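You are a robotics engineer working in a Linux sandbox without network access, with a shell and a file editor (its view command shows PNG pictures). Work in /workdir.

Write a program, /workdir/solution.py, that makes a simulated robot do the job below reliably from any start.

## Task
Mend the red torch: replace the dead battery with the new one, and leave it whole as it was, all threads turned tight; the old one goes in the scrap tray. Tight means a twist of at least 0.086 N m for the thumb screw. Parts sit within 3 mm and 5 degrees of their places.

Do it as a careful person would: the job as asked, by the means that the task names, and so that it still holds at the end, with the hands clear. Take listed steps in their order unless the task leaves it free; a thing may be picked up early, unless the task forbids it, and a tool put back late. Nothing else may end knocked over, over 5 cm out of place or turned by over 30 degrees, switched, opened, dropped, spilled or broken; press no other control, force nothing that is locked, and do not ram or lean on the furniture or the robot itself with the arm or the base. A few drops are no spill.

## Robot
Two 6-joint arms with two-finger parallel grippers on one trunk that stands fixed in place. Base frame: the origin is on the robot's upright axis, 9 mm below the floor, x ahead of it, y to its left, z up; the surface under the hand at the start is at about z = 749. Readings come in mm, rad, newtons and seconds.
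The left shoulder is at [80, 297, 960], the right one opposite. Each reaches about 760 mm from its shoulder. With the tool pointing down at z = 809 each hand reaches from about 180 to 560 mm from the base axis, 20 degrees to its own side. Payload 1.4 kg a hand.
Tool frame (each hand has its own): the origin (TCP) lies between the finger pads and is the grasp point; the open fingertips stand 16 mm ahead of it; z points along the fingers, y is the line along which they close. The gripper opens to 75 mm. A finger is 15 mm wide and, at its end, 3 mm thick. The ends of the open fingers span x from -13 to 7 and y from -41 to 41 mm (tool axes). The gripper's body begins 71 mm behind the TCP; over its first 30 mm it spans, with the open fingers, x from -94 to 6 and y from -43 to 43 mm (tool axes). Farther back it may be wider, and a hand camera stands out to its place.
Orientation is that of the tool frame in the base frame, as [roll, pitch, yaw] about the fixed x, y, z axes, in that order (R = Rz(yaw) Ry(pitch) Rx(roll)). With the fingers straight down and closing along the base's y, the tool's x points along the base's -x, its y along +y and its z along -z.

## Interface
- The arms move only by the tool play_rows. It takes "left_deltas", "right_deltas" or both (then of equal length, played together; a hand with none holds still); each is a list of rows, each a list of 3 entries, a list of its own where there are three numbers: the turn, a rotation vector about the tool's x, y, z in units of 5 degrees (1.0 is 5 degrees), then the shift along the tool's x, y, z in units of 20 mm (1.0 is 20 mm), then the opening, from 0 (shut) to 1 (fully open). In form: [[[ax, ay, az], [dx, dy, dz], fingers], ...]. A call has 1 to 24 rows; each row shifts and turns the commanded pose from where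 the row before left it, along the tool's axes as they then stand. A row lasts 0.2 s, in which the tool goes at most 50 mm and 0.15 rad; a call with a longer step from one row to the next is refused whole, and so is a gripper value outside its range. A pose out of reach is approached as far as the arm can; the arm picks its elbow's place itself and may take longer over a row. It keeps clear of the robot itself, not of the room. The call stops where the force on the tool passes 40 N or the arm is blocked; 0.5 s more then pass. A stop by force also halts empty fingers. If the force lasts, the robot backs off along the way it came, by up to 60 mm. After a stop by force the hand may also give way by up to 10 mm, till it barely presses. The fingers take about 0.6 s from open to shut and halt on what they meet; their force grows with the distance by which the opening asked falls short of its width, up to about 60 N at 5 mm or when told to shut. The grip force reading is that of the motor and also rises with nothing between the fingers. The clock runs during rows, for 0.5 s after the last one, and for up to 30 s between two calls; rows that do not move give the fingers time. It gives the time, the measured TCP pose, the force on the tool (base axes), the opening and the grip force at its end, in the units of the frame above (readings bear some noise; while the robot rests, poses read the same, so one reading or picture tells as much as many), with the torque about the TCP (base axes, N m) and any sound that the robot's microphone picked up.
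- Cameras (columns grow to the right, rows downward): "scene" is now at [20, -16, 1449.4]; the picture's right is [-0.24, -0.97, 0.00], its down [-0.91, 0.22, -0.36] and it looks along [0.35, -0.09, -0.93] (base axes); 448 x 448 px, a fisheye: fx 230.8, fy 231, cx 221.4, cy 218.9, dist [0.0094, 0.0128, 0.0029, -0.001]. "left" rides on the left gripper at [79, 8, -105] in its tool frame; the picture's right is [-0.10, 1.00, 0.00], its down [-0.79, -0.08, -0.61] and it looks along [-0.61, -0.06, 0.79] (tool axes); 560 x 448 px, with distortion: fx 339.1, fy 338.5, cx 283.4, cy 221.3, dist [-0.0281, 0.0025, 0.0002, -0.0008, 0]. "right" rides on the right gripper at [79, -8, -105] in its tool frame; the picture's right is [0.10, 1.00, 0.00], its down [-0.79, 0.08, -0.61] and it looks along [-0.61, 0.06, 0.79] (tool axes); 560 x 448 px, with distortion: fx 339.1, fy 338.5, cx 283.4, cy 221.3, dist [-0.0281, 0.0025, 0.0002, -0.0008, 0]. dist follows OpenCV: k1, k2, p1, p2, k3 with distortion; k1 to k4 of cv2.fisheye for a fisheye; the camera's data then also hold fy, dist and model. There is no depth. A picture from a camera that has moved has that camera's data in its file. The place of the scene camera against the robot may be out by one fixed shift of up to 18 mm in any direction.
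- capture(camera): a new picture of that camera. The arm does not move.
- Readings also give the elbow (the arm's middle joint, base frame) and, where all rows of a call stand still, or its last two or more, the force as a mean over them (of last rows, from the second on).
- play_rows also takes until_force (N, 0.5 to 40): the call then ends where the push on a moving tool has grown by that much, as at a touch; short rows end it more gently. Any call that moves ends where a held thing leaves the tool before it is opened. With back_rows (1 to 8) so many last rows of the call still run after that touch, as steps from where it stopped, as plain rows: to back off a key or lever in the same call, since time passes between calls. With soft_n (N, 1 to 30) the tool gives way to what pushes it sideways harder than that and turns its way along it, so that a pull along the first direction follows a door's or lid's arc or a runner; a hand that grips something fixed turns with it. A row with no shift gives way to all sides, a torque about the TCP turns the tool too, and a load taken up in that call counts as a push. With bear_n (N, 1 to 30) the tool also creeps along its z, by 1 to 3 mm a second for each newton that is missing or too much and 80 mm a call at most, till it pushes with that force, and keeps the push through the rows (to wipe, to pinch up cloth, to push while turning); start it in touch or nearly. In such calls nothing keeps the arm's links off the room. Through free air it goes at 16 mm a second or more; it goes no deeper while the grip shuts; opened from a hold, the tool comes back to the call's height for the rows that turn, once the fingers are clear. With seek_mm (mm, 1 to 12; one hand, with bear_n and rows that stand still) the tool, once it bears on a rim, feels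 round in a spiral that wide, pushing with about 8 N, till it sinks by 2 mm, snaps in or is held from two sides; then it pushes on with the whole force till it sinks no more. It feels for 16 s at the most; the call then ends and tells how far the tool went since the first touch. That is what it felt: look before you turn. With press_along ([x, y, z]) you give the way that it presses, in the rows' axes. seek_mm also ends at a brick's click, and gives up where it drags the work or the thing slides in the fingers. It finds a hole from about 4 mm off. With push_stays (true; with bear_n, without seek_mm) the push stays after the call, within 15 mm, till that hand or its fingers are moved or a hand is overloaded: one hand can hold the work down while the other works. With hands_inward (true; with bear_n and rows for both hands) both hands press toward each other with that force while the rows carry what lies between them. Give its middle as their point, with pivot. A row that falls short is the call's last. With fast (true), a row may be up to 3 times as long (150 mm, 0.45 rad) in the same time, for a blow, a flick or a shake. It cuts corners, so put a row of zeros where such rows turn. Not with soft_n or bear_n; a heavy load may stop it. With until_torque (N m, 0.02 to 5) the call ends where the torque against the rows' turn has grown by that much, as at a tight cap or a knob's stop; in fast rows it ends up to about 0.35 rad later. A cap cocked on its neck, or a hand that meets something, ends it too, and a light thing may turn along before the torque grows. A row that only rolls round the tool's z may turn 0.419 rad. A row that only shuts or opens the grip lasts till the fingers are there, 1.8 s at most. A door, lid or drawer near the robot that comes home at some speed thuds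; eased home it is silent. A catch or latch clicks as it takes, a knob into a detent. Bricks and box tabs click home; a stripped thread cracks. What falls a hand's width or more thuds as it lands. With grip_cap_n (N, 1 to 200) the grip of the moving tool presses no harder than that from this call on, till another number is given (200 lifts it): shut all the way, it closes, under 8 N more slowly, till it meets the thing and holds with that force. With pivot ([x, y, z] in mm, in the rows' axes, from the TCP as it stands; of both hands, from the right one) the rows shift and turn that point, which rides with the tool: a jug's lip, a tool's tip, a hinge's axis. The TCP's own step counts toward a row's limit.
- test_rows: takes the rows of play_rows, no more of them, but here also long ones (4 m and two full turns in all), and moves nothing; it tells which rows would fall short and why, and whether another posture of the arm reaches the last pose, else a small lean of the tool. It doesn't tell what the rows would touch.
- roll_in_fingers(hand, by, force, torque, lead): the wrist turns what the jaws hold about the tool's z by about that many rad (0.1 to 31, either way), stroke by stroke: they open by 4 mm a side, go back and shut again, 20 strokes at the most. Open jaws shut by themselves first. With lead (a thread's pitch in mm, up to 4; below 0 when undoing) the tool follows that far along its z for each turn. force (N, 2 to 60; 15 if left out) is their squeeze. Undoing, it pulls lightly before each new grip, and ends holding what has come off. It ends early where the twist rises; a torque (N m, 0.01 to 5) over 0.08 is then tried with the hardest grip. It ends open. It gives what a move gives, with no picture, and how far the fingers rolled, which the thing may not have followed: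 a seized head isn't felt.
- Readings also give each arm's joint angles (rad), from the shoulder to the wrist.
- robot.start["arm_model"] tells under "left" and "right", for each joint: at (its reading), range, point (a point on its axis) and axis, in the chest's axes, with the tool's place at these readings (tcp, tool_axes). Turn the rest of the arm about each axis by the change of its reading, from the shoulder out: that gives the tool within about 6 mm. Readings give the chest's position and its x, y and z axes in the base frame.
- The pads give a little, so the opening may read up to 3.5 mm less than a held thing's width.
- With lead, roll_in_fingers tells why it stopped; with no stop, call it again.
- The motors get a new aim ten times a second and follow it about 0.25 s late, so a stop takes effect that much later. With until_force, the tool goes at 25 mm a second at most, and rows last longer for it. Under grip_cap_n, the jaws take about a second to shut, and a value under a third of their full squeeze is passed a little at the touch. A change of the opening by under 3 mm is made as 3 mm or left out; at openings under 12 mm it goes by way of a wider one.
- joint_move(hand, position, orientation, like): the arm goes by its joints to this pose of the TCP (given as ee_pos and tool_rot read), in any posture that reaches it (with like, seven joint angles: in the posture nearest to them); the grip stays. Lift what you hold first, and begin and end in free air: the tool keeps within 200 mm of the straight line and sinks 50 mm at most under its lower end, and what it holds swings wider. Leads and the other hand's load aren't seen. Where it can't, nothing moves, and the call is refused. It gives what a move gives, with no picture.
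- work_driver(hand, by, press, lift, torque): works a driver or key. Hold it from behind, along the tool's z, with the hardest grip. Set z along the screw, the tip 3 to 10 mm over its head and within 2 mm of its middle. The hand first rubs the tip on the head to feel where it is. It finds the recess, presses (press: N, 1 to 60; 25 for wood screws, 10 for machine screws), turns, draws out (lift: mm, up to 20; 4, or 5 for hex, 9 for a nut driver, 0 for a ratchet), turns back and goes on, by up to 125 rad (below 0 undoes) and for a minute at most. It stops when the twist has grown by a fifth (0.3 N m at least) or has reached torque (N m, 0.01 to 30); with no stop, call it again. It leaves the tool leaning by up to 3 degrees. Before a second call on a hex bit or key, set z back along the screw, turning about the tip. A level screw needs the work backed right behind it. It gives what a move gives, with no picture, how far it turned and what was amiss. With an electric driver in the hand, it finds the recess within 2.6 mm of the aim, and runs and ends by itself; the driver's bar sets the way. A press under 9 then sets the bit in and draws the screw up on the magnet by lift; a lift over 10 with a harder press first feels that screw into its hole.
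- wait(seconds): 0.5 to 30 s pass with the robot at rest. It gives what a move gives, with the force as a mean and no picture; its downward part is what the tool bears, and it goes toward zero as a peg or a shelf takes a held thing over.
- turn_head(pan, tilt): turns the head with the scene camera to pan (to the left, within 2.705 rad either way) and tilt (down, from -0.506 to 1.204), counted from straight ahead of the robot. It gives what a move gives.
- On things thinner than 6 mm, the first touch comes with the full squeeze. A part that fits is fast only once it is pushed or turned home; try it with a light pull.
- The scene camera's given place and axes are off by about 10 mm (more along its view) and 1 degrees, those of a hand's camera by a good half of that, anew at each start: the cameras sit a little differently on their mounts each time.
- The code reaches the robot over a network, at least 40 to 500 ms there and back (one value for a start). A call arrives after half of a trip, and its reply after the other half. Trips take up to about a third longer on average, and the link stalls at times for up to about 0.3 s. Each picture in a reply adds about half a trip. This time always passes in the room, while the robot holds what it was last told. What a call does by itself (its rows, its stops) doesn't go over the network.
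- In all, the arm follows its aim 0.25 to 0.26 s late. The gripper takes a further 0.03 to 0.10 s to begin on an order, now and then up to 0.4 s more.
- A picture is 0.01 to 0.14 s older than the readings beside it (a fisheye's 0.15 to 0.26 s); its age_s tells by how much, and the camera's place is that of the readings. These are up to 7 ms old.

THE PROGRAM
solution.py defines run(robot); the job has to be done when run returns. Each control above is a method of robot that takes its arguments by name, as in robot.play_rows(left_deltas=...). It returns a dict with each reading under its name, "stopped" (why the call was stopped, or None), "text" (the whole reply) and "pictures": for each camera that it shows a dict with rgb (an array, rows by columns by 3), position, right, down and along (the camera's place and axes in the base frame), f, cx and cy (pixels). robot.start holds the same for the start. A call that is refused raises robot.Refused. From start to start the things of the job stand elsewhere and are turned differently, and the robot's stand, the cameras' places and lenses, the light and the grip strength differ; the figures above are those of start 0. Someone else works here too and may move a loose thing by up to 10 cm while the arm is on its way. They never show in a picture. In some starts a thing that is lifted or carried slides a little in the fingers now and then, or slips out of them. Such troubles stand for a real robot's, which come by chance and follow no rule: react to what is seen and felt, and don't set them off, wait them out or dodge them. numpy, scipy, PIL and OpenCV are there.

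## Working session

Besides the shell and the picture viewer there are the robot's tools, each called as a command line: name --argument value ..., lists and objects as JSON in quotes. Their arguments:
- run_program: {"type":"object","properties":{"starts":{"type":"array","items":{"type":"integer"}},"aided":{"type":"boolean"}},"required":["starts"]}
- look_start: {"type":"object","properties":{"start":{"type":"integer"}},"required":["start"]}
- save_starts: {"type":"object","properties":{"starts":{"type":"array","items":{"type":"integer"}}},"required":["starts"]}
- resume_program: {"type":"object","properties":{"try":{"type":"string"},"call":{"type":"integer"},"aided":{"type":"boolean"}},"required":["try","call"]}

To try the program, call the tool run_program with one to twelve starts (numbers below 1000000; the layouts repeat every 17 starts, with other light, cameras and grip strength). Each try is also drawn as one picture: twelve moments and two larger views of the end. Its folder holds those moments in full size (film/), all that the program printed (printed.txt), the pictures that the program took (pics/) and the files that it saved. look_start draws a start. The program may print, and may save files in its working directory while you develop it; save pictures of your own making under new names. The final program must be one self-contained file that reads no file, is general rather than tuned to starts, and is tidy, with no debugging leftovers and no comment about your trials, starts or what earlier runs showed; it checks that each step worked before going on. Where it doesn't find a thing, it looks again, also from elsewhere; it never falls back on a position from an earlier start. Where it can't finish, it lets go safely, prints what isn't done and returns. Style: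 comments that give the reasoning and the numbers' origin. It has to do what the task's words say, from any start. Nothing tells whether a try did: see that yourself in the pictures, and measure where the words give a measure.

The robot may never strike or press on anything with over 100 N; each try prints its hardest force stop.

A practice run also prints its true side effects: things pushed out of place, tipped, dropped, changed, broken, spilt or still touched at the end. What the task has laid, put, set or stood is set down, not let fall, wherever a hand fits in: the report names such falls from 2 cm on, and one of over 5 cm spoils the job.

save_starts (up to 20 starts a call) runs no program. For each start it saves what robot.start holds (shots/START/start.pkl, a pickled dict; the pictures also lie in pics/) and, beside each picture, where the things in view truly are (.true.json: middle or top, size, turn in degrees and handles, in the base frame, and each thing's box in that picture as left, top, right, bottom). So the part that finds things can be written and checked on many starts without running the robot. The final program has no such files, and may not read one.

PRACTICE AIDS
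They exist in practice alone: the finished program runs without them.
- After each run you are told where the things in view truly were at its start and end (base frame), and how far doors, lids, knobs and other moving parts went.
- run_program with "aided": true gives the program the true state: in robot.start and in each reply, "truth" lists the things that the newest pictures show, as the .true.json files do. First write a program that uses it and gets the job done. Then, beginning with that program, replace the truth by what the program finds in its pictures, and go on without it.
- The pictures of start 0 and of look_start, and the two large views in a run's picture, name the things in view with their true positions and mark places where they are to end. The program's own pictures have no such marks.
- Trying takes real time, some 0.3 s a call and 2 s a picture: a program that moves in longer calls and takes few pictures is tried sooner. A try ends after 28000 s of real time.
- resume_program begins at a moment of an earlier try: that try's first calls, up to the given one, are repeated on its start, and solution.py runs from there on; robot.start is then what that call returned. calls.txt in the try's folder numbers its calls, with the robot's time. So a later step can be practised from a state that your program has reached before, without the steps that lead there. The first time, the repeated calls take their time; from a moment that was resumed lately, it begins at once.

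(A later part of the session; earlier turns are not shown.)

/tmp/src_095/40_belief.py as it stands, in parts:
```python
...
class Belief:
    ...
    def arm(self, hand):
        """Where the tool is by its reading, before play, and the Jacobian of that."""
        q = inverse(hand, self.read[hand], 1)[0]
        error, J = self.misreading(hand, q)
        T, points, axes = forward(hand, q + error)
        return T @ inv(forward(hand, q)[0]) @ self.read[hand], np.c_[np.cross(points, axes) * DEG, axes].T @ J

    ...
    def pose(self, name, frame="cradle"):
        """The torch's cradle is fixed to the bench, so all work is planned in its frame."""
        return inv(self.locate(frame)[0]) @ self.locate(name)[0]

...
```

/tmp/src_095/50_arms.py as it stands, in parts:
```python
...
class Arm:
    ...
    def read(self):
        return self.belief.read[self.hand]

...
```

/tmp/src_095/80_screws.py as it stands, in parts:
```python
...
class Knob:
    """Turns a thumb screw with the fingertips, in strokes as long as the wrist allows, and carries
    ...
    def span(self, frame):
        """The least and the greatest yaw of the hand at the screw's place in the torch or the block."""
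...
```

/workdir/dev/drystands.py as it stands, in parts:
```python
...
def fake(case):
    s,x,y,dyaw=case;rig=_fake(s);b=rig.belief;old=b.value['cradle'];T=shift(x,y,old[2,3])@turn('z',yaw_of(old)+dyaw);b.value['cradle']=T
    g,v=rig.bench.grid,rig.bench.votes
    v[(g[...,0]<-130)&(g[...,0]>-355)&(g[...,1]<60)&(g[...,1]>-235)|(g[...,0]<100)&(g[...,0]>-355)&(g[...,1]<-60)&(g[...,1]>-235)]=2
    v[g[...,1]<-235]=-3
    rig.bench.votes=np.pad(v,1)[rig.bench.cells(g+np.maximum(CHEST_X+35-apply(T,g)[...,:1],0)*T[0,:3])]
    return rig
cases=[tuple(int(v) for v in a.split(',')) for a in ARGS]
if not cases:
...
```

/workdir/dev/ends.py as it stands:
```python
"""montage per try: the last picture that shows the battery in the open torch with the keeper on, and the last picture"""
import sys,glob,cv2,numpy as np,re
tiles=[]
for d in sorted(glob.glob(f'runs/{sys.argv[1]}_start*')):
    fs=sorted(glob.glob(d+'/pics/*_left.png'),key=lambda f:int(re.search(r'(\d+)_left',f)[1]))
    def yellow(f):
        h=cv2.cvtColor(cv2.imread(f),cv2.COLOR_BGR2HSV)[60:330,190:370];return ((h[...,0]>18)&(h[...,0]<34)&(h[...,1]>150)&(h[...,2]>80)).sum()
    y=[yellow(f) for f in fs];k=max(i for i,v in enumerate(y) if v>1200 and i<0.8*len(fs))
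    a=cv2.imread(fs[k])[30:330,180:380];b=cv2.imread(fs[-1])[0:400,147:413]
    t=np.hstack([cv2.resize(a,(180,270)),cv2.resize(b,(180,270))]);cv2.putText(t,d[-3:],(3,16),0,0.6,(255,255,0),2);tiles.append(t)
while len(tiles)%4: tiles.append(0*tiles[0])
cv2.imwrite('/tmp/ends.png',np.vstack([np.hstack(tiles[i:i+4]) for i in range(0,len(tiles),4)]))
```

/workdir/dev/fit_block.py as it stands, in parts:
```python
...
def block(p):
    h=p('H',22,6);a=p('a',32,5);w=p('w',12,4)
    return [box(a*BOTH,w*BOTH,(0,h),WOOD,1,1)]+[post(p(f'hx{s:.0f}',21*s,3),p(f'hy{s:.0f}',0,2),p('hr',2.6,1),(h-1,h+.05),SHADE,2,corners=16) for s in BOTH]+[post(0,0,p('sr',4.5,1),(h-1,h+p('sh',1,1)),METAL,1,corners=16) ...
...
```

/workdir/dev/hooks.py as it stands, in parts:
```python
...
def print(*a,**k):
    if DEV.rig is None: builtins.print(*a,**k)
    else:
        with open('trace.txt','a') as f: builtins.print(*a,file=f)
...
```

run_program --starts '[673,180,220,179]' --aided true

```text
start 673: the program ran to its end; ended at 894 s after 649 calls; force stops 0; side effects: none; picture: runs/100_start673/film.png
truly, at the start (base frame, mm): new battery middle [668.0, 164.0, 750.0], turned -100.0 degrees; case cover middle [388.0, 187.0, 794.0], turned -39.0 degrees; grip clip middle [390.0, 247.0, 778.0], turned -39.0 degrees; thumb screw middle [300.0, 240.0, 793.0], turned -39.0 degrees; thumb screw middle [410.0, 151.0, 793.0], turned -39.0 degrees; scrap tray top [452.0, -45.0, 739.0], turned -39.0 degrees; torch body middle [388.0, 187.0, 771.0], turned -39.0 degrees; leaflet middle [494.0, 424.0, 867.0], turned -44.0 degrees; scrap tray middle [452.0, -45.0, 747.0], turned -39.0 degrees; brown mailer right lid wing middle [64.0, 540.0, 736.0], turned to 0.0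 degrees (shut 90.0, open 0.0); brown mailer right front ear middle [-85.0, 345.0, 736.0], turned to -0.0 degrees (shut 90.0, open 0.0)
truly, at the end (base frame, mm): case cover middle [387.0, 187.0, 794.0], turned -39.0 degrees; grip clip middle [389.0, 246.0, 778.0], turned -39.0 degrees; thumb screw middle [409.0, 150.0, 793.0], turned -167.0 degrees; dead battery middle [450.0, -44.0, 754.0], turned -39.0 degrees; scrap tray top [452.0, -45.0, 739.0], turned -39.0 degrees; leaflet middle [494.0, 424.0, 867.0], turned -44.0 degrees; torch body middle [387.0, 187.0, 771.0], turned -39.0 degrees; scrap tray middle [452.0, -45.0, 747.0], turned -39.0 degrees; brown mailer right lid wing middle [64.0, 540.0, 736.0], turned to 0.0 degrees (shut 90.0, open 0.0); brown mailer tuck flap middle [39.0, 661.0, 736.0], turned to -0.0 degrees (shut 90.0, open 0.0); brown mailer lid middle [-9.0, 600.0, 736.0], turned to -0.0 degrees (shut 90.0, open 0.0)
truly, parts that move: brown mailer right lid wing turns from 90 (shut) to 0 (open) degrees: 0 at the start, 0 to 0 on the way, 0 at the end; brown mailer right front ear turns from 90 (shut) to 0 (open) degrees: -0 at the start, -0 to -0 on the way, -0 at the end; brown mailer tuck flap turns from 90 (shut) to 0 (open) degrees: -0 at the start, -0 to -0 on the way, -0 at the end; brown mailer lid turns from 90 (shut) to 0 (open) degrees: -0 at the start, -0 to -0 on the way, -0 at the end; brown mailer back wall turns from 90 (shut) to 0 (open) degrees: -0 at the start, -0 to -0 on the way, -0 at the end; brown mailer front wall turns from 90 (shut) to 0 (open) degrees: 0 at the start, 0 to 0 on the way, 0 at the end

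start 180: the program ran to its end; ended at 920 s after 633 calls; force stops 0; side effects: none; picture: runs/100_start180/film.png
truly, at the start (base frame, mm): new battery middle [667.0, 164.0, 752.0], turned -100.0 degrees; case cover middle [388.0, 187.0, 797.0], turned -39.0 degrees; grip clip middle [390.0, 247.0, 780.0], turned -39.0 degrees; thumb screw middle [300.0, 240.0, 796.0], turned -39.0 degrees; thumb screw middle [410.0, 151.0, 796.0], turned -39.0 degrees; scrap tray top [452.0, -45.0, 741.0], turned -39.0 degrees; torch body middle [388.0, 187.0, 774.0], turned -39.0 degrees; scrap tray middle [452.0, -45.0, 750.0], turned -39.0 degrees; leaflet middle [494.0, 424.0, 870.0], turned -44.0 degrees
truly, at the end (base frame, mm): case cover middle [387.0, 187.0, 797.0], turned -39.0 degrees; grip clip middle [390.0, 246.0, 780.0], turned -39.0 degrees; thumb screw middle [299.0, 240.0, 796.0], turned -142.0 degrees; thumb screw middle [409.0, 150.0, 796.0], turned 141.0 degrees; dead battery middle [451.0, -44.0, 756.0], turned -39.0 degrees; scrap tray top [452.0, -45.0, 741.0], turned -39.0 degrees; leaflet middle [494.0, 424.0, 870.0], turned -44.0 degrees; torch body middle [388.0, 187.0, 774.0], turned -39.0 degrees; scrap tray middle [452.0, -45.0, 750.0], turned -39.0 degrees; brown mailer tuck flap middle [39.0, 661.0, 739.0], turned to -0.0 degrees (shut 90.0, open 0.0); brown mailer lid middle [-9.0, 600.0, 739.0], turned to -0.0 degrees (shut 90.0, open 0.0)
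truly, parts that move: brown mailer right lid wing turns from 90 (shut) to 0 (open) degrees: 0 at the start, 0 to 0 on the way, 0 at the end; brown mailer tuck flap turns from 90 (shut) to 0 (open) degrees: -0 at the start, -0 to -0 on the way, -0 at the end; brown mailer lid turns from 90 (shut) to 0 (open) degrees: -0 at the start, -0 to -0 on the way, -0 at the end; brown mailer right front ear turns from 90 (shut) to 0 (open) degrees: -0 at the start, -0 to -0 on the way, -0 at the end; brown mailer back wall turns from 90 (shut) to 0 (open) degrees: -0 at the start, -0 to -0 on the way, -0 at the end; brown mailer front wall turns from 90 (shut) to 0 (open) degrees: 0 at the start, 0 to 0 on the way, 0 at the end

start 220: the program ran to its end; ended at 1135 s after 805 calls; force stops 0; side effects: none; picture: runs/100_start220/film.png
truly, at the start (base frame, mm): new battery middle [599.0, -186.0, 762.0], turned 76.0 degrees; case cover middle [455.0, -59.0, 807.0], turned -83.0 degrees; grip clip middle [498.0, -18.0, 790.0], turned -83.0 degrees; thumb screw middle [429.0, 41.0, 806.0], turned -83.0 degrees; scrap tray top [340.0, -270.0, 751.0], turned -83.0 degrees; scrap tray middle [340.0, -270.0, 760.0], turned -83.0 degrees; brown mailer right outer wall middle [309.0, 381.0, 749.0], turned to -0.0 degrees (shut 90.0, open 0.0); brown mailer right wall top middle [313.0, 346.0, 749.0], turned to -0.0 degrees (shut 90.0, open 0.0); brown mailer right front ear middle [226.0, 384.0, 749.0], turned to -0.0 degrees (shut 90.0, open 0.0); torch body middle [455.0, -59.0, 784.0], turned -83.0 degrees; brown mailer middle [295.0, 495.0, 749.0], turned -83.0 degrees; brown mailer right back ear middle [388.0, 403.0, 749.0], turned to 0.0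 degrees (shut 90.0, open 0.0); brown mailer front wall middle [213.0, 485.0, 749.0], turned to 0.0 degrees (shut 90.0, open 0.0); brown mailer right inner wall middle [317.0, 313.0, 749.0], turned to -0.0 degrees (shut 90.0, open 0.0); brown mailer back wall middle [378.0, 505.0, 749.0], turned to -0.0 degrees (shut 90.0, open 0.0); brown mailer right lid wing middle [470.0, 420.0, 749.0], turned to 0.0 degrees (shut 90.0, open 0.0)
truly, at the end (base frame, mm): case cover middle [455.0, -58.0, 807.0], turned -83.0 degrees; grip clip middle [498.0, -17.0, 790.0], turned -83.0 degrees; thumb screw middle [428.0, 41.0, 806.0], turned -111.0 degrees; thumb screw middle [445.0, -100.0, 806.0], turned -73.0 degrees; dead battery middle [339.0, -274.0, 766.0], turned -84.0 degrees; scrap tray top [340.0, -270.0, 751.0], turned -83.0 degrees; brown mailer right outer wall middle [309.0, 381.0, 749.0], turned to -0.0 degrees (shut 90.0, open 0.0); brown mailer right wall top middle [313.0, 346.0, 749.0], turned to -0.0 degrees (shut 90.0, open 0.0); scrap tray middle [340.0, -270.0, 760.0], turned -83.0 degrees; brown mailer right back ear middle [388.0, 403.0, 749.0], turned to 0.0 degrees (shut 90.0, open 0.0); brown mailer middle [295.0, 495.0, 749.0], turned -83.0 degrees; brown mailer right front ear middle [226.0, 384.0, 749.0], turned to -0.0 degrees (shut 90.0, open 0.0); brown mailer right inner wall middle [317.0, 313.0, 749.0], turned to -0.0 degrees (shut 90.0, open 0.0); brown mailer back wall middle [378.0, 505.0, 749.0], turned to -0.0 degrees (shut 90.0, open 0.0); brown mailer front wall middle [213.0, 485.0, 749.0], turned to 0.0 degrees (shut 90.0, open 0.0); brown mailer right lid wing middle [470.0, 420.0, 749.0], turned to 0.0 degrees (shut 90.0, open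 0.0)
truly, parts that move: brown mailer right outer wall turns from 90 (shut) to 0 (open) degrees: -0 at the start, -0 to -0 on the way, -0 at the end; brown mailer right wall top turns from 90 (shut) to 0 (open) degrees: -0 at the start, -0 to -0 on the way, -0 at the end; brown mailer right front ear turns from 90 (shut) to 0 (open) degrees: -0 at the start, -0 to -0 on the way, -0 at the end; brown mailer right back ear turns from 90 (shut) to 0 (open) degrees: 0 at the start, 0 to 0 on the way, 0 at the end; brown mailer front wall turns from 90 (shut) to 0 (open) degrees: 0 at the start, 0 to 0 on the way, 0 at the end; brown mailer right inner wall turns from 90 (shut) to 0 (open) degrees: -0 at the start, -0 to -0 on the way, -0 at the end; brown mailer back wall turns from 90 (shut) to 0 (open) degrees: -0 at the start, -0 to -0 on the way, -0 at the end; brown mailer right lid wing turns from 90 (shut) to 0 (open) degrees: 0 at the start, 0 to 0 on the way, 0 at the end

start 179: the program ran to its end; ended at 1105 s after 744 calls; force stops 0; side effects: none; picture: runs/100_start179/film.png
truly, at the start (base frame, mm): new battery middle [706.0, -31.0, 764.0], turned 80.0 degrees; case cover middle [546.0, 158.0, 808.0], turned -51.0 degrees; grip clip middle [560.0, 216.0, 792.0], turned -51.0 degrees; thumb screw middle [470.0, 228.0, 807.0], turned -51.0 degrees; scrap tray top [561.0, -82.0, 753.0], turned -51.0 degrees; brown mailer right back ear middle [242.0, 512.0, 750.0], turned to 0.0 degrees (shut 90.0, open 0.0); brown mailer right outer wall middle [187.0, 451.0, 750.0], turned to -0.0 degrees (shut 90.0, open 0.0); brown mailer right wall top middle [209.0, 424.0, 750.0], turned to -0.0 degrees (shut 90.0, open 0.0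); brown mailer right inner wall middle [230.0, 398.0, 750.0], turned to -0.0 degrees (shut 90.0, open 0.0); brown mailer right lid wing middle [302.0, 570.0, 750.0], turned to 0.0 degrees (shut 90.0, open 0.0); brown mailer back wall middle [179.0, 593.0, 750.0], turned to -0.0 degrees (shut 90.0, open 0.0); brown mailer middle [114.0, 540.0, 750.0], turned -51.0 degrees; brown mailer lid middle [242.0, 644.0, 750.0], turned to -0.0 degrees (shut 90.0, open 0.0); brown mailer front wall middle [50.0, 488.0, 750.0], turned to 0.0 degrees (shut 90.0, open 0.0); brown mailer tuck flap middle [302.0, 693.0, 750.0], turned to -0.0 degrees (shut 90.0, open 0.0); brown mailer left lid wing middle [182.0, 718.0, 750.0], turned to 0.0 degrees (shut 90.0, open 0.0)
truly, at the end (base frame, mm): case cover middle [545.0, 158.0, 808.0], turned -51.0 degrees; grip clip middle [559.0, 216.0, 792.0], turned -51.0 degrees; thumb screw middle [559.0, 118.0, 807.0], turned -37.0 degrees; dead battery middle [558.0, -81.0, 768.0], turned -51.0 degrees; scrap tray top [561.0, -82.0, 753.0], turned -51.0 degrees; brown mailer right inner wall middle [230.0, 398.0, 750.0], turned to -0.0 degrees (shut 90.0, open 0.0); brown mailer right wall top middle [209.0, 424.0, 750.0], turned to -0.0 degrees (shut 90.0, open 0.0); brown mailer right back ear middle [242.0, 512.0, 750.0], turned to 0.0 degrees (shut 90.0, open 0.0); brown mailer right outer wall middle [187.0, 451.0, 750.0], turned to -0.0 degrees (shut 90.0, open 0.0); brown mailer right lid wing middle [302.0, 570.0, 750.0], turned to 0.0 degrees (shut 90.0, open 0.0); brown mailer back wall middle [179.0, 593.0, 750.0], turned to -0.0 degrees (shut 90.0, open 0.0); brown mailer middle [114.0, 540.0, 750.0], turned -51.0 degrees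; brown mailer lid middle [242.0, 644.0, 750.0], turned to -0.0 degrees (shut 90.0, open 0.0); brown mailer front wall middle [50.0, 488.0, 750.0], turned to 0.0 degrees (shut 90.0, open 0.0); brown mailer tuck flap middle [302.0, 693.0, 750.0], turned to -0.0 degrees (shut 90.0, open 0.0); brown mailer left lid wing middle [182.0, 718.0, 750.0], turned to 0.0 degrees (shut 90.0, open 0.0)
truly, parts that move: brown mailer right back ear turns from 90 (shut) to 0 (open) degrees: 0 at the start, 0 to 0 on the way, 0 at the end; brown mailer right outer wall turns from 90 (shut) to 0 (open) degrees: -0 at the start, -0 to -0 on the way, -0 at the end; brown mailer right wall top turns from 90 (shut) to 0 (open) degrees: -0 at the start, -0 to -0 on the way, -0 at the end; brown mailer right inner wall turns from 90 (shut) to 0 (open) degrees: -0 at the start, -0 to -0 on the way, -0 at the end; brown mailer right lid wing turns from 90 (shut) to 0 (open) degrees: 0 at the start, 0 to 0 on the way, 0 at the end; brown mailer back wall turns from 90 (shut) to 0 (open) degrees: -0 at the start, -0 to -0 on the way, -0 at the end; brown mailer lid turns from 90 (shut) to 0 (open) degrees: -0 at the start, -0 to -0 on the way, -0 at the end; brown mailer front wall turns from 90 (shut) to 0 (open) degrees: 0 at the start, 0 to 0 on the way, 0 at the end
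```

```bash
cd /workdir && for s in 673 180 220 179; do echo "== $s"; cat runs/100_start$s/printed.txt | tail -8 | cut -c1-200; done; python3 dev/ends.py 100; grep -c . /tmp/ds.txt; grep '!!!' /tmp/ds.txt | cut -c1-140
```

```text
== 673
== 180
== 220
== 179
106
(5, 528, 33, 0) cL-16,-15 lL-20,1 kL-30,9 dL4,-13 h[15]  !!! 8 no hand can take the new battery from where it lies to where it has to go
(5, 528, 104, 0) cL-16,-15 lL-20,1 kL-30,9 dL4,-13 h[15]  !!! 8 no hand can take the new battery from where it lies to where it has to go
(8, 518, 122, 0) cL-18,-13 lL-20,1 kL-12,9 h[]  !!! 7 no hand can take the dead battery from where it is to where it has to go
(8, 518, 193, 0) cL-18,-13 lL-20,1 kL-32,9 h[]  !!! 7 no hand can take the dead battery from where it is to where it has to go
(13, 539, 58, 0) cL-16,-15 lL-20,1 kL-30,11 dL4,-13 h[15]  !!! 8 no hand can take the new battery from where it lies to where it has to go
(16, 370, 137, 0)  h[]  !!! 3 no hand can work the rear screw
(10, 381, 110, 45)  h[]  !!! 3 no hand can work the rear screw
(10, 523, 40, 45) cL-18,-11 lL-20,3 kL-12,-19 dL2,-13 h[15]  !!! 8 no hand can take the new battery from where it lies to where it has to go
(10, 523, 110, 45) cL-18,-13 lL-20,1 kL-2,-9 dL2,-17 h[15]  !!! 8 no hand can take the new battery from where it lies to where it has to go
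(10, 523, 180, 45) cL-16,-15 lL-20,1 kL2,-19 dL4,-11 h[15]  !!! 8 no hand can take the new battery from where it lies to where it has to go
```

View /tmp/ends.png

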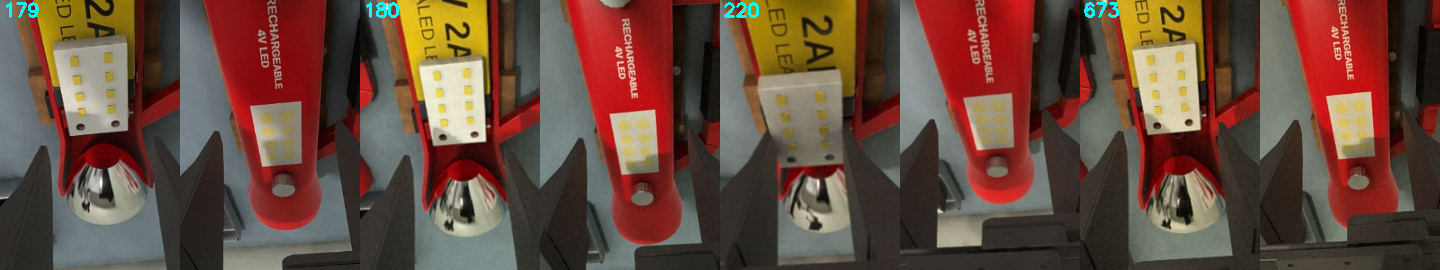

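```bash
cd /workdir && for s in 673 180 220 179; do echo "== $s"; grep -h -i "trying\|mended\|trouble" runs/100_start$s/trace.txt | cut -c1-200; done; grep -n "no hand can work" -B32 -A6 src/80_screws.py
```

```text
== 673
== 180
== 220
== 179
1-# ---------------------------------------------------------------------------------------------
2-# The thumb screws
3-# ---------------------------------------------------------------------------------------------
4-
5-class Knob:
6-    """Turns a thumb screw with the fingertips, in strokes as long as the wrist allows, and carries
7-    it between the torch and the block."""
8-
9-    PITCH = 0.7  # M4
10-    HEAD = 41  # the middle of the head over the screw's tip
11-
12-    def __init__(self, rig, name):
13-        self.belief, self.name = rig.belief, name
14-        # The hand and the lean are chosen for long strokes at the torch and some room at the block.
15-        arms, choices = [arm for arm in rig.arms if arm.held] or rig.arms, []
16-        for self.arm, self.lean in itertools.product(arms, (0, 15, 24, 32, 40)):
17-            sweep, at_block = (np.ptp(self.span(frame)) for frame in ("body", "block"))
18-            choices.append((min(sweep, 2 * at_block) - self.lean, self.arm, self.lean))
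19-        merit, self.arm, self.lean = max(choices, key=lambda choice: choice[0])
20-        if merit < 20:
21:            raise Trouble(f"no hand can work the {name}")
22-        self.low, self.high = self.span("body")
23-        self.screw, self.yaw = rig.belief.pose(name), None
24-        dev_say(name, self.arm.hand, self.lean, self.low, self.high)  #DEV
25-
26-    def seat(self, frame):
27-        return (SOCKETS if frame == "block" else SCREWS)[self.name]
```

```bash
cd /workdir && cat src/60_planning.py
```

```text
# ---------------------------------------------------------------------------------------------
# Planning which hand takes a part how, and where it puts it
# ---------------------------------------------------------------------------------------------

RELEASE = 14  # the jaws open by this much to let go: 7 mm a side clear the arm's sway on the way up


class Move(NamedTuple):
    arm: Arm
    reach: np.ndarray  # the tool in the part's frame before the jaws shut
    grasp: np.ndarray  # and once they have turned the part square to them
    goal: np.ndarray
    part: Part  # as it lies
    jaws: float  # their opening while they reach for it


# The ways to hold a battery, as turns that bring the jaws' line to y: across its width, across a
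# diagonal (33 degrees from that), across its thickness, and that also when it stands on end.
# With each goes the roll that takes it past its next tipping point on the way to lying flat.
HOLDS = ([(np.eye(4), 0), (turn("x", 180), -66)]
         + [(turn("x", s * roll), -s * tip) for roll, tip in ((33, 10), (90, 48), (147, 34)) for s in BOTH]
         + [(turn("y", s * 90) @ turn("x", 90), -60) for s in BOTH])


def as_it_lies(name, T):
    """A part the way it offers itself to the jaws at the pose T, its own frame in that one's, and
    the roll with which to set it down."""
    part, (hold, tip) = PARTS[name], max(HOLDS, key=lambda way: way[0][2, :3] @ T[2, :3])
    if not tip:
        return part, hold, tip
    posture = standing(part.shape, hold)
    _, y, z = apply(posture, part.shape.solids[0].points).T
    posture = shift(0, -(y.min() + y.max()) / 2) @ posture
    shape = Shape([solid for solid in placed(part.shape, posture) if solid.outline])
    widest = min(z[y > y.max() - 1].max(), z[y < y.min() + 1].max())
    return part._replace(shape=shape, width=np.ptp(y), grip=(0, widest - 7), offsets=(0,)), posture, tip


def grasp_pose(part, yaw, pitch, offset=0, skew=0, roll=0):
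    x, z = part.grip
    z = max(z, 1.5 + 5.8 * np.sin(abs(pitch) * DEG))  # a leaning fingertip has one corner lower
    # A leaning pad trails behind its tip, so the tip goes that much further.
    ahead = min(part.shape.points[:, 2].max() - z, 20) / 2 * np.tan(pitch * DEG) - offset
    return (shift(x, 0, z) @ turn("z", yaw) @ shift(ahead) @ turn("x", roll) @ pointing(skew, pitch)
            @ shift(0, 0, -TIP))


def free_places(rig, name, kept):
    """Poses on the bare bench where a part has room all round, the best in each 6 cm square and
    30 degrees, and what each costs. 'kept' are outlines that had better stay free."""
    belief = rig.belief
    x, y, yaw = (a.ravel() for a in np.meshgrid(range(-380, 260, 20), range(-270, 180, 20), range(0, 360, 15)))
    poses = np.array([turn("z", a) for a in yaw])
    poses[:, 0, 3], poses[:, 1, 3] = x, y
    skin = belief.skin(name, name)
    skin = skin[np.unique(np.floor(skin[:, :2] / 12), axis=0, return_index=True)[1]]
    outlines = apply(poses, skin)
    taken = [apply(inv(T), shape.skin) for shape, T in Space(rig, [name]).things]
    room, spare = (rig.bench.clearance(outlines, np.vstack(taken + more)).min(1) for more in ([], kept))
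    cost = norm(np.c_[x, y] - PARTS[name].parking) / 200 + np.abs(wrap(yaw)) / 360
    cost += ramp(room, 40, 18) + 3 * (spare < 25)
    # No hand gets close to a leaflet or within 20 cm of the trunk, so a place well away from both is better.
    from_trunk = [norm(np.c_[x, y] - arm.shoulder[:2]) for arm in rig.arms]
    from_trunk.append((belief.value["cradle"] @ poses)[:, 0, 3])
    cost += 2 * ramp(rig.bench.from_leaflets(outlines).min(1), 110, 20) + 2 * ramp(np.min(from_trunk, axis=0), 330, 230)
    order = np.argsort(cost)
    order = order[room[order] > 18]
    best = order[np.unique(np.c_[x // 60, y // 60, yaw // 30][order], axis=0, return_index=True)[1]]
    return poses[best], cost[best]


def plan(rig, name, goals=None, care=1, without=(), moved=np.eye(4), snug=False):
    """The cheapest chain of moves that takes a part to one of the goals, or with none given to a
    free place. Where one grasp can't serve both ends, the part is set down on the way and taken
    anew. 'care' weighs how much an upright, central grasp matters at the goal. 'without' names
    things that will be out of the way, and 'moved' is how the part will have been dragged by then.
    With 'snug' the fingertips may brush the part's neighbours."""
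    belief = rig.belief
    here, seated = moved @ belief.pose(name), belief.rides_on(name, ["body"])
    free, free_cost = free_places(rig, name, rig.bench.kept if goals is None else [])
    part, posture, tip = as_it_lies(name, here)
    if tip and goals is not None:
        raise Trouble(f"the {name} has tipped over")
    # Narrow jaws come down on the torch's rim, where wide ones might shut on its walls.
    here, jaws = here @ inv(posture), round(part.width + 10) if snug or seated else wide_open(part)
    places = free @ standing(part.shape, turn("x", tip)) if tip else free
    places = places if goals is None else np.concatenate([places, goals])

    # Columns are grasps. Rows are places, the first of them being the ways to reach for the part.
    styles = list(itertools.product((0, 180), (*range(0, 57, 4), -10, -20), part.offsets[:1 if seated else None]))
    best = 0
    if seated and "battery" in name:  # a hand that leans back leaves the bulkhead to the other one
        styles, best = [(0, pitch, 0) for pitch in range(12, 57, 4)], 24
    askew = [(0, 0)] if seated else list(itertools.product(range(-30, 31, 10), (0, -10, 10)))
    reaches = np.array([[grasp_pose(part, *style, *way) for style in styles] for way in askew])
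    grasps = reaches[askew.index((0, 0))]
    tools = np.concatenate([here @ reaches, places[:, None] @ grasps])
    row = np.arange(len(tools))
    at_start, given = row < len(askew), row >= len(askew) + len(free)
    at_goal = ~at_start if goals is None else given
    awkward = np.array([max((pitch - best) / 50, (best - pitch) / 20) + offset / 30 for _, pitch, offset in styles])
    extra = np.r_[np.abs(askew) @ [1 / 7, 1 / 4], free_cost, np.zeros(given.sum())]
    cost = 0.5 + extra[:, None] + np.select([given, at_start & seated], [care, 8], 1)[:, None] * awkward
    room = np.hstack([arm.room(tools) for arm in rig.arms])
    # The limits are known to about a centimetre. An arm that has met one keeps further from them.
    wary = np.repeat([1 + min(arm.shortfalls, 3) for arm in rig.arms], len(styles))
    cost = np.where(room > -4, np.tile(cost, 2) + 2 * wary ** 2 * ramp(room, 6 + 6 * wary, -4), np.inf)
    # At the torch the left hand comes from behind, where neither reflector nor handle hides its work.
    cost[given & (care > 1) | at_start & seated, len(styles):] += 6

    space = Space(rig, [name, *without])

    @functools.lru_cache(maxsize=None)
    def clear(row, column):
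        """Whether the hand has room. The fingers need 4 mm, the gripper's body with its longer lever 12."""
        arm = rig.arms[column // len(styles)]
        T = tools[row, column % len(styles)]
        points = hand_points(arm.hand, jaws if at_start[row] else round(part.width + (0 if tip else RELEASE)))
        X, above_tips = apply(T, points), points[:, 2] < 0
        nested = given[row] or at_start[row] and (seated or snug)
        return (X[above_tips, 2].min() > 6
                and arm.apart(T, rest_pose(rig.other(arm))) > norm(part.shape.points).max() - 10
                and space.gap(X[above_tips | (not nested)]) > (-2 if snug and at_start[row] else 4)
                and space.gap(X[points[:, 2] < -70]) > (4 if snug else 12) and X[:, 0].max() < WALL_X + 10 * snug
                and (not at_start[row] or part.shape.gap(apply(inv(here), X)) > 2))

    # Room is slow to test, so it is tested only along the cheapest chain, till one passes.
    while True:
        to_go = np.where(at_goal, 0, np.inf)
        for _ in range(4):
            arriving = cost + np.where(at_start, np.inf, to_go)[:, None]
            leaving = cost + arriving.min(0)
            to_go = np.where(at_goal, 0, leaving.min(1))
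        first = to_go[at_start].argmin()
        if np.isinf(to_go[first]):
            if not snug:
                return plan(rig, name, goals, care, without, moved, True)
            raise Trouble(f"no hand can take the {name} from where it is to where it has to go")
        chain = []
        while not at_goal[first]:
            column = leaving[first].argmin()
            chain.append((first, column, arriving[:, column].argmin()))
            first = chain[-1][2]
        blocked = [(row, column) for a, column, b in chain for row in (a, b) if not clear(row, column)]
        if not blocked:
            break
        cost[tuple(zip(*blocked))] = np.inf
    dev_say("plan", name, *[(rig.arms[c // len(styles)].hand, styles[c % len(styles)], askew[a] if at_start[a] else '', round(room[a, c]), ff(to_vector(places[b - len(askew)])[[0, 1, 5]], 0)) for a, c, b in chain])  #DEV
    moves = []
    for a, column, b in chain:
        hand, style = divmod(column, len(styles))
        reach, grasp = inv(posture) @ [reaches[a, style] if at_start[a] else grasps[style], grasps[style]]
        moves.append(Move(rig.arms[hand], reach, grasp, places[b - len(askew)] @ posture, part, jaws))
    return moves


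def wide_open(part):
    return min(round(1.4 * part.width + 16), FULL_OPENING)


def drags(rig, name):
    """Ways to drag a loose part into the open and toward the middle of an arm's reach, some 43 cm
    from its shoulder, the best first: the arm, its pose with the fingertips on the part, the shift."""
    belief, space, corners = rig.belief, Space(rig, [name]), PARTS[name].shape.solids[0].points
    here, skin, size = belief.pose(name), belief.skin(name, "cradle"), np.ptp(corners, axis=0)
    postures = np.array([pointing(yaw, lean) @ turn("z", roll) @ shift(0, 0, -TIP)
                         for yaw in range(0, 360, 15) for lean in (0, 20, 40, 55, 62) for roll in (0, 90, -90)])

    def gain(step):
        rubbing = min(space.gap(skin), 4) - min(space.gap(skin + share * step) for share in (0.2, 0.5, 1))
        far = min(abs(norm((here[:3, 3] + step - arm.shoulder)[:2]) - 430) for arm in rig.arms)
        room = min(space.gap(skin + step), space.gap(skin + step + 25 * UP))  # the torch's handle overhangs the bench
        return room - 10 * max(rubbing, 0) - 200 * rig.bench.cluttered(skin + step).mean() - (far / 30) ** 2

    def ways(step):
        # A part follows straightest when pulled near its leading edge, but nearer than its height it may tip.
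        x, y, _ = corners.mean(0) + np.maximum(size / 2 - size[2], 0) * (unit(step) @ here[:3, :3])
        poses = shift(*apply(here, (x, y, size[2]))) @ postures
        for arm in rig.arms:
            # As a last resort, this may use up the margin that the limits have.
            for T, room in zip(poses, np.minimum(arm.room(poses), arm.room(shift(*step) @ poses)) + 14):
                X = apply(T, hand_points(arm.hand, 0))
                if room > 0 and X[:, 2].min() > 4 and space.gap(np.vstack([X, X + step])) > 3:
                    yield min(room, 30) + min(space.gap(X), 10) - 8 * T[2, 2], (arm, T, shift(*step))

    steps = [(turn("z", yaw) @ shift(way))[:3, 3] for way in (40, 70) for yaw in range(0, 360, 15)]
    for gained, step in ranked((gain(step) - gain(0 * step), step) for step in steps):
        if gained > -15:
            yield from (way for _, way in ranked(ways(step))[:1])
```

```bash
cd /workdir && sed -n 26,75p src/80_screws.py; tail -3 runs/100_start673/trace.txt | cut -c1-200; ls runs/100_start673; grep -n "def room" -A32 src/50_arms.py
```

```text
    def seat(self, frame):
        return (SOCKETS if frame == "block" else SCREWS)[self.name]

    @property
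    def height(self):
        return (self.screw - self.belief.pose("body") @ SCREWS[self.name])[2, 3]

    def tool(self, screw, yaw, height=0.0):
        """The pads on the head of a screw at that pose. A lean brings the wrist, which stands
        beside the fingers' line, over the screw and so saves reach."""
        return shift(*apply(screw, (self.HEAD + height) * UP)) @ pointing(yaw, self.lean) @ inv(PADS)

    def span(self, frame):
        """The least and the greatest yaw of the hand at the screw's place in the torch or the block."""
        screw = self.belief.pose(frame) @ self.seat(frame)
        yaws = bearing(screw[:3, 3] - self.arm.shoulder) + np.arange(-116, 117, 4.0)
        room = self.arm.room(np.array([[self.tool(screw, yaw, height) for yaw in yaws] for height in (0, 50)])).min(0)
        barred = np.flatnonzero(np.r_[True, room < 7, True])
        k = np.diff(barred).argmax()
        return yaws[[barred[k], max(barred[k], barred[k + 1] - 2)]]

    def look(self):
        belief, name = self.belief, self.name
        jolted(belief)
        picture = see(self.arm)
        belief.loosen(name, spread([0.1, 0.1, 1], 0.3))
        if belief.fit(picture, [name], 0.3) < 0.3:
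            raise Trouble(f"the {name} isn't where it was")
        self.screw = belief.pose(name)

    def grip(self, yaw, squeeze):
        """Takes the head with the hand at that yaw, coming from afar or from the last stroke's end."""
        arm = self.arm
        if self.yaw is None:
            go(arm, self.tool(self.screw, yaw, 25), 40)
            self.look()
            arm.move(self.tool(self.screw, yaw, 2), 15)
        else:
            self.release()
            arm.drive([(self.tool(self.screw, a), 0 * UP, 34) for a in self.yaws(yaw)], fast=True)
        self.look()
        self.yaw = yaw
        arm.settle(self.tool(self.screw, yaw), 1, 3)
        grasp = self.tool(np.eye(4), yaw - yaw_of(self.screw))
        take_hold(Move(arm, grasp, grasp, None, PARTS[self.name], 34), self.name, squeeze)

    def yaws(self, end):
        """The way to a yaw in steps just under a row's limit."""
        return np.linspace(self.yaw, end, int(abs(end - self.yaw) / 23.5) + 2)[1:]

648 t890 Rjoint_move  tip[253.5 -378.9 223.8] r[44.0 14.6 0.1] push[0.1 0.0 0.2] Mz-0.01 o75.0 g0 
649 t894 L13  tip[-202.5 144.0 225.1] r[64.0 15.2 0.4] push[0.3 -0.2 -0.3] Mz-0.03 o74.8 g0 
== SNAP 649 end (1159 s)
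calls.txt
film
film.png
fit_0002.jpg
fit_0003.jpg
fit_0004.jpg
fit_0007.jpg
fit_0009.jpg
fit_0011.jpg
fit_0014.jpg
fit_0016.jpg
fit_0018.jpg
fit_0020.jpg
fit_0022.jpg
fit_0024.jpg
fit_0026.jpg
fit_0034.jpg
fit_0040.jpg
fit_0046.jpg
fit_0052.jpg
fit_0057.jpg
fit_0063.jpg
fit_0069.jpg
fit_0074.jpg
fit_0077.jpg
fit_0079.jpg
fit_0089.jpg
fit_0092.jpg
fit_0094.jpg
fit_0102.jpg
fit_0109.jpg
fit_0114.jpg
fit_0119.jpg
fit_0124.jpg
fit_0129.jpg
fit_0137.jpg
fit_0141.jpg
fit_0144.jpg
fit_0147.jpg
fit_0158.jpg
fit_0160.jpg
fit_0162.jpg
fit_0169.jpg
fit_0170.jpg
fit_0173.jpg
fit_0179.jpg
fit_0181.jpg
fit_0183.jpg
fit_0189.jpg
fit_0190.jpg
fit_0192.jpg
fit_0198.jpg
fit_0200.jpg
fit_0202.jpg
fit_0212.jpg
fit_0214.jpg
fit_0220.jpg
fit_0222.jpg
fit_0224.jpg
fit_0229.jpg
fit_0231.jpg
fit_0240.jpg
fit_0241.jpg
fit_0244.jpg
fit_0245.jpg
fit_0251.jpg
fit_0253.jpg
fit_0255.jpg
fit_0268.jpg
fit_0274.jpg
fit_0277.jpg
fit_0279.jpg
fit_0291.jpg
fit_0295.jpg
fit_0306.jpg
fit_0319.jpg
fit_0321.jpg
fit_0323.jpg
fit_0328.jpg
fit_0330.jpg
fit_0342.jpg
fit_0344.jpg
fit_0353.jpg
fit_0355.jpg
fit_0357.jpg
fit_0362.jpg
fit_0367.jpg
fit_0379.jpg
fit_0381.jpg
fit_0383.jpg
fit_0388.jpg
fit_0390.jpg
fit_0402.jpg
fit_0404.jpg
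fit_0406.jpg
fit_0408.jpg
fit_0414.jpg
fit_0416.jpg
fit_0431.jpg
fit_0445.jpg
fit_0447.jpg
fit_0449.jpg
fit_0454.jpg
fit_0458.jpg
fit_0469.jpg
fit_0471.jpg
fit_0473.jpg
fit_0480.jpg
fit_0483.jpg
fit_0494.jpg
fit_0496.jpg
fit_0498.jpg
fit_0504.jpg
fit_0512.jpg
fit_0517.jpg
fit_0525.jpg
fit_0531.jpg
fit_0537.jpg
fit_0543.jpg
fit_0549.jpg
fit_0561.jpg
fit_0563.jpg
fit_0565.jpg
fit_0573.jpg
fit_0579.jpg
fit_0585.jpg
fit_0590.jpg
fit_0596.jpg
fit_0602.jpg
fit_0610.jpg
fit_0618.jpg
fit_0629.jpg
fit_0631.jpg
fit_0643.jpg
log.pkl
pics
printed.txt
snaps.pkl
solution.py
trace.txt
63:    def room(self, T):
64-        """Degrees or mm left to the nearest limit, for one pose or many."""
65-        q, stretch = self.joints(T)
66-        q = np.stack([q, q - self.belief.value[self.hand + " offsets"]])  # true and as read
67-        balls = apply(T, HAND_BALLS[:, :3])
68-        x, _, z = np.moveaxis(apply(inv(self.base), balls), -1, 0)
69-        gaps = np.min([x - CHEST_X - HAND_BALLS[:, 4] * ramp(z, BEAM_TOP + 50, BEAM_TOP), WALL_X - balls[..., 0],
70-                       self.rig.bench.from_leaflets(balls)], axis=0) - HAND_BALLS[:, 3]
71-        return np.min([np.minimum(q - JOINT_LOW, JOINT_HIGH - q).min((0, -1)), stretch, gaps.min(-1)], axis=0)
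72-
73-    def balls(self, T):
74-        """Middles and radii of balls that cover the arm's links (the first 18), its hand and its load."""
75-        joints = apply(self.base, forward(self.hand, self.joints(T)[0])[1])
76-        links = np.linspace(joints[1:4], joints[2:5], 6).reshape(-1, 3)
77-        load = apply(T, self.belief.skin(self.held, self.hand)) if self.held else links[:0]
78-        return (np.vstack([links, apply(T, HAND_BALLS[:, :3]), load]),
79-                np.r_[np.full(len(links), 50), HAND_BALLS[:, 3], np.full(len(load), 30)])
80-
81-    def surface(self, heights=(0,)):
82-        """Points on the hand as it stands, raised by each of the heights, for distance queries."""
83-        X = apply(self.pose, hand_points(self.hand, round(self.opening)))
84-        return KDTree(np.vstack([X + height * UP for height in heights]))
85-
86-    def apart(self, T, other_pose, hands=True):
87-        """The gap between the arms. That between the hands can be left out: their balls are coarse."""
88-        (A, a), (B, b) = self.balls(T), self.rig.other(self).balls(other_pose)
89-        gaps = norm(A[:, None] - B) - a[:, None] - b
90-        return gaps.min() if hands else min(gaps[:18].min(), gaps[:, :18].min())
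91-
92-    def give(self, q):
93-        """The degrees that each joint gives way for each newton that the fingertips exert."""
94-        return torques(self.hand, q, TIP * UP) @ self.base[:3, :3].T / STIFFNESS[:, None]
95-
```

```bash
cd /workdir && cat > /tmp/k.py <<'E'
import sys
sys.argv=['x','0,430,84,0']
src=open('/workdir/dev/drystands.py').read().split('cases=[tuple')[0]
exec(src)
for case in [(16,370,137,0),(10,381,110,45),(10,381,177,45),(8,373,126,0),(14,389,113,0),(5,386,104,0)]:
    rig=fake(case)
    k=Knob.__new__(Knob);k.belief=rig.belief;k.name='rear screw'
    builtins.print(case, np.round((rig.belief.value['cradle']@rig.belief.pose('rear screw'))[:3,3]))
    for k.arm in rig.arms:
        out=[]
        for k.lean in (-15,-8,0,8,15,24,32,40):
            out.append((k.lean,*[int(np.ptp(k.span(f))) for f in ('body','block')]))
        builtins.print('  ',k.arm.hand,out)
E
OMP_NUM_THREADS=1 python3 /tmp/k.py; grep -n "HAND_BALLS =\|CHEST_X\b.*=\|BEAM_TOP\b.*=" -B2 -A4 src/*.py | head -50
```

```text
(16, 370, 137, 0) [290. 200. 778.]
   left [(-15, 228, 64), (-8, 232, 32), (0, 232, 0), (8, 104, 0), (15, 84, 0), (24, 48, 0), (32, 28, 0), (40, 24, 0)]
   right [(-15, 0, 0), (-8, 0, 0), (0, 0, 0), (8, 0, 0), (15, 0, 0), (24, 44, 0), (32, 64, 0), (40, 68, 0)]
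(10, 381, 110, 45) [302. 174. 775.]
   left [(-15, 232, 168), (-8, 232, 48), (0, 232, 4), (8, 120, 0), (15, 96, 0), (24, 76, 0), (32, 44, 0), (40, 28, 0)]
   right [(-15, 4, 0), (-8, 0, 0), (0, 0, 0), (8, 0, 0), (15, 0, 0), (24, 71, 0), (32, 75, 0), (40, 75, 0)]
(10, 381, 177, 45) [302. 241. 775.]
   left [(-15, 232, 176), (-8, 232, 68), (0, 232, 52), (8, 108, 12), (15, 84, 8), (24, 48, 8), (32, 28, 8), (40, 20, 4)]
   right [(-15, 0, 0), (-8, 0, 0), (0, 0, 0), (8, 0, 0), (15, 0, 0), (24, 0, 0), (32, 32, 0), (40, 56, 0)]
(8, 373, 126, 0) [300. 197. 773.]
   left [(-15, 232, 184), (-8, 232, 88), (0, 232, 48), (8, 112, 0), (15, 92, 0), (24, 56, 4), (32, 32, 4), (40, 24, 0)]
   right [(-15, 0, 0), (-8, 0, 0), (0, 0, 0), (8, 0, 0), (15, 0, 0), (24, 48, 0), (32, 68, 0), (40, 72, 0)]
(14, 389, 113, 0) [313. 181. 774.]
   left [(-15, 232, 76), (-8, 232, 88), (0, 232, 56), (8, 224, 8), (15, 104, 8), (24, 84, 8), (32, 32, 8), (40, 24, 4)]
   right [(-15, 0, 0), (-8, 0, 0), (0, 0, 0), (8, 0, 0), (15, 0, 0), (24, 60, 0), (32, 76, 0), (40, 76, 0)]
(5, 386, 104, 0) [308. 170. 771.]
   left [(-15, 232, 176), (-8, 232, 63), (0, 232, 24), (8, 224, 0), (15, 100, 0), (24, 84, 0), (32, 48, 0), (40, 32, 0)]
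   right [(-15, 4, 0), (-8, 0, 0), (0, 0, 0), (8, 0, 0), (15, 0, 0), (24, 72, 0), (32, 80, 0), (40, 84, 0)]
src/25_models.py-57-# robot's chest (base frame) and short of the wall at the bench's end (cradle's frame). The last
src/25_models.py-58-# number is how much more each needs beside the beam that carries the shoulders.
src/25_models.py:59:HAND_BALLS = np.array([(*WRIST, 62, 0), (85, 0, -125, 36, 18), (-50, 0, -80, 58, 25), (0, 0, -10, 50, 25)])
src/25_models.py:60:CHEST_X, BEAM_TOP, WALL_X = 148, 920, 352
src/25_models.py-61-
src/25_models.py-62-# The torch's frame lies in the plane where its two halves meet, on its axis and half way along
src/25_models.py-63-# it: x toward the lens, y toward the handle, z up.
src/25_models.py-64-SPLIT = 39.9  # the height of that plane over the table
```

```bash
cd /workdir && cp -r src /tmp/src_100 && PYTHONPATH=. python3 - <<'E'
from dev.ed import *
sub('80','''some room at the block.
''','''some room at the block.
        # Leaning the other way is a last resort, for a block that stands close to the trunk.
''')
sub('80','(0, 15, 24, 32, 40)):','(0, 15, 24, 32, 40, -15)):')
sub('80','''            choices.append((min(sweep, 2 * at_block) - self.lean, self.arm, self.lean))
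''','''            merit = min(sweep, 2 * at_block, 50 if self.lean < 0 else 360) - abs(self.lean)
            choices.append((merit, self.arm, self.lean))
''')
E
python3 dev/build.py dev/x_all.py; OMP_NUM_THREADS=1 python3 dev/drystands.py 16,370,137,0 10,381,110,45; grep -n "lean" src/80_screws.py; grep "== SNAP" runs/100_start673/trace.txt; cat dev/x_one.py; cat dev/x_all.py
```

```text
2
(16, 370, 137, 0) cL0,-13 lL-8,15 kL2,13 h[15, 15] leaf5@8l/reach_fo
(10, 381, 110, 45) cL0,-13 lL-20,1 kL-12,11 nR16,7 h[15, 15] 
14:        # The hand and the lean are chosen for long strokes at the torch and some room at the block.
17:        for self.arm, self.lean in itertools.product(arms, (0, 15, 24, 32, 40, -15)):
19:            merit = min(sweep, 2 * at_block, 50 if self.lean < 0 else 360) - abs(self.lean)
20:            choices.append((merit, self.arm, self.lean))
21:        merit, self.arm, self.lean = max(choices, key=lambda choice: choice[0])
26:        dev_say(name, self.arm.hand, self.lean, self.low, self.high)  #DEV
36:        """The pads on the head of a screw at that pose. A lean brings the wrist, which stands
38:        return shift(*apply(screw, (self.HEAD + height) * UP)) @ pointing(yaw, self.lean) @ inv(PADS)
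== SNAP 22 1 torch, the tray and the new battery (50 s)
== SNAP 89 2 front screw out (176 s)
== SNAP 158 3 rear screw out (302 s)
== SNAP 179 4 cover off (327 s)
== SNAP 198 5 side lamp out (346 s)
== SNAP 220 6 battery's keeper off (374 s)
== SNAP 251 7 dead battery in the scrap tray (439 s)
== SNAP 319 8 new battery (529 s)
== SNAP 353 9 keeper on (565 s)
== SNAP 379 10 side lamp back (596 s)
== SNAP 402 11 cover back (626 s)
== SNAP 445 12 handle's clip on (833 s)
== SNAP 469 13 front screw back (861 s)
== SNAP 494 14 rear screw back (889 s)
== SNAP 561 15 front screw (1011 s)
== SNAP 629 16 rear screw (1130 s)
== SNAP 643 17 torch in its cradle as it lay (1156 s)
== SNAP 649 end (1159 s)
def main(rig,b,L,R):
    if DEV.n: attempt(rig,'recover',recover,remedy=free_hands)
    work(rig,STEPS[DEV.step:DEV.step+1]);L.look();dev_true('battery','keeper','lamp','cover','body')
def main(rig,b,L,R):
    if DEV.n: attempt(rig,'recover',recover,remedy=free_hands)
    work(rig,STEPS[DEV.step:]);L.look();dev_true('screw','clip','cover','body');withdraw(rig)
```

```bash
cd /workdir && sed -i 's/itertools.product(arms, (0, 15, 24, 32, 40, -15))/itertools.product(arms, (-15,) if "rear" in name else (0, 15, 24, 32, 40, -15))/' solution.py && grep -n '(-15,)' solution.py; python3 -c "print(603%17)"
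```

```text
2029:        for self.arm, self.lean in itertools.product(arms, (-15,) if "rear" in name else (0, 15, 24, 32, 40, -15)):
8
```

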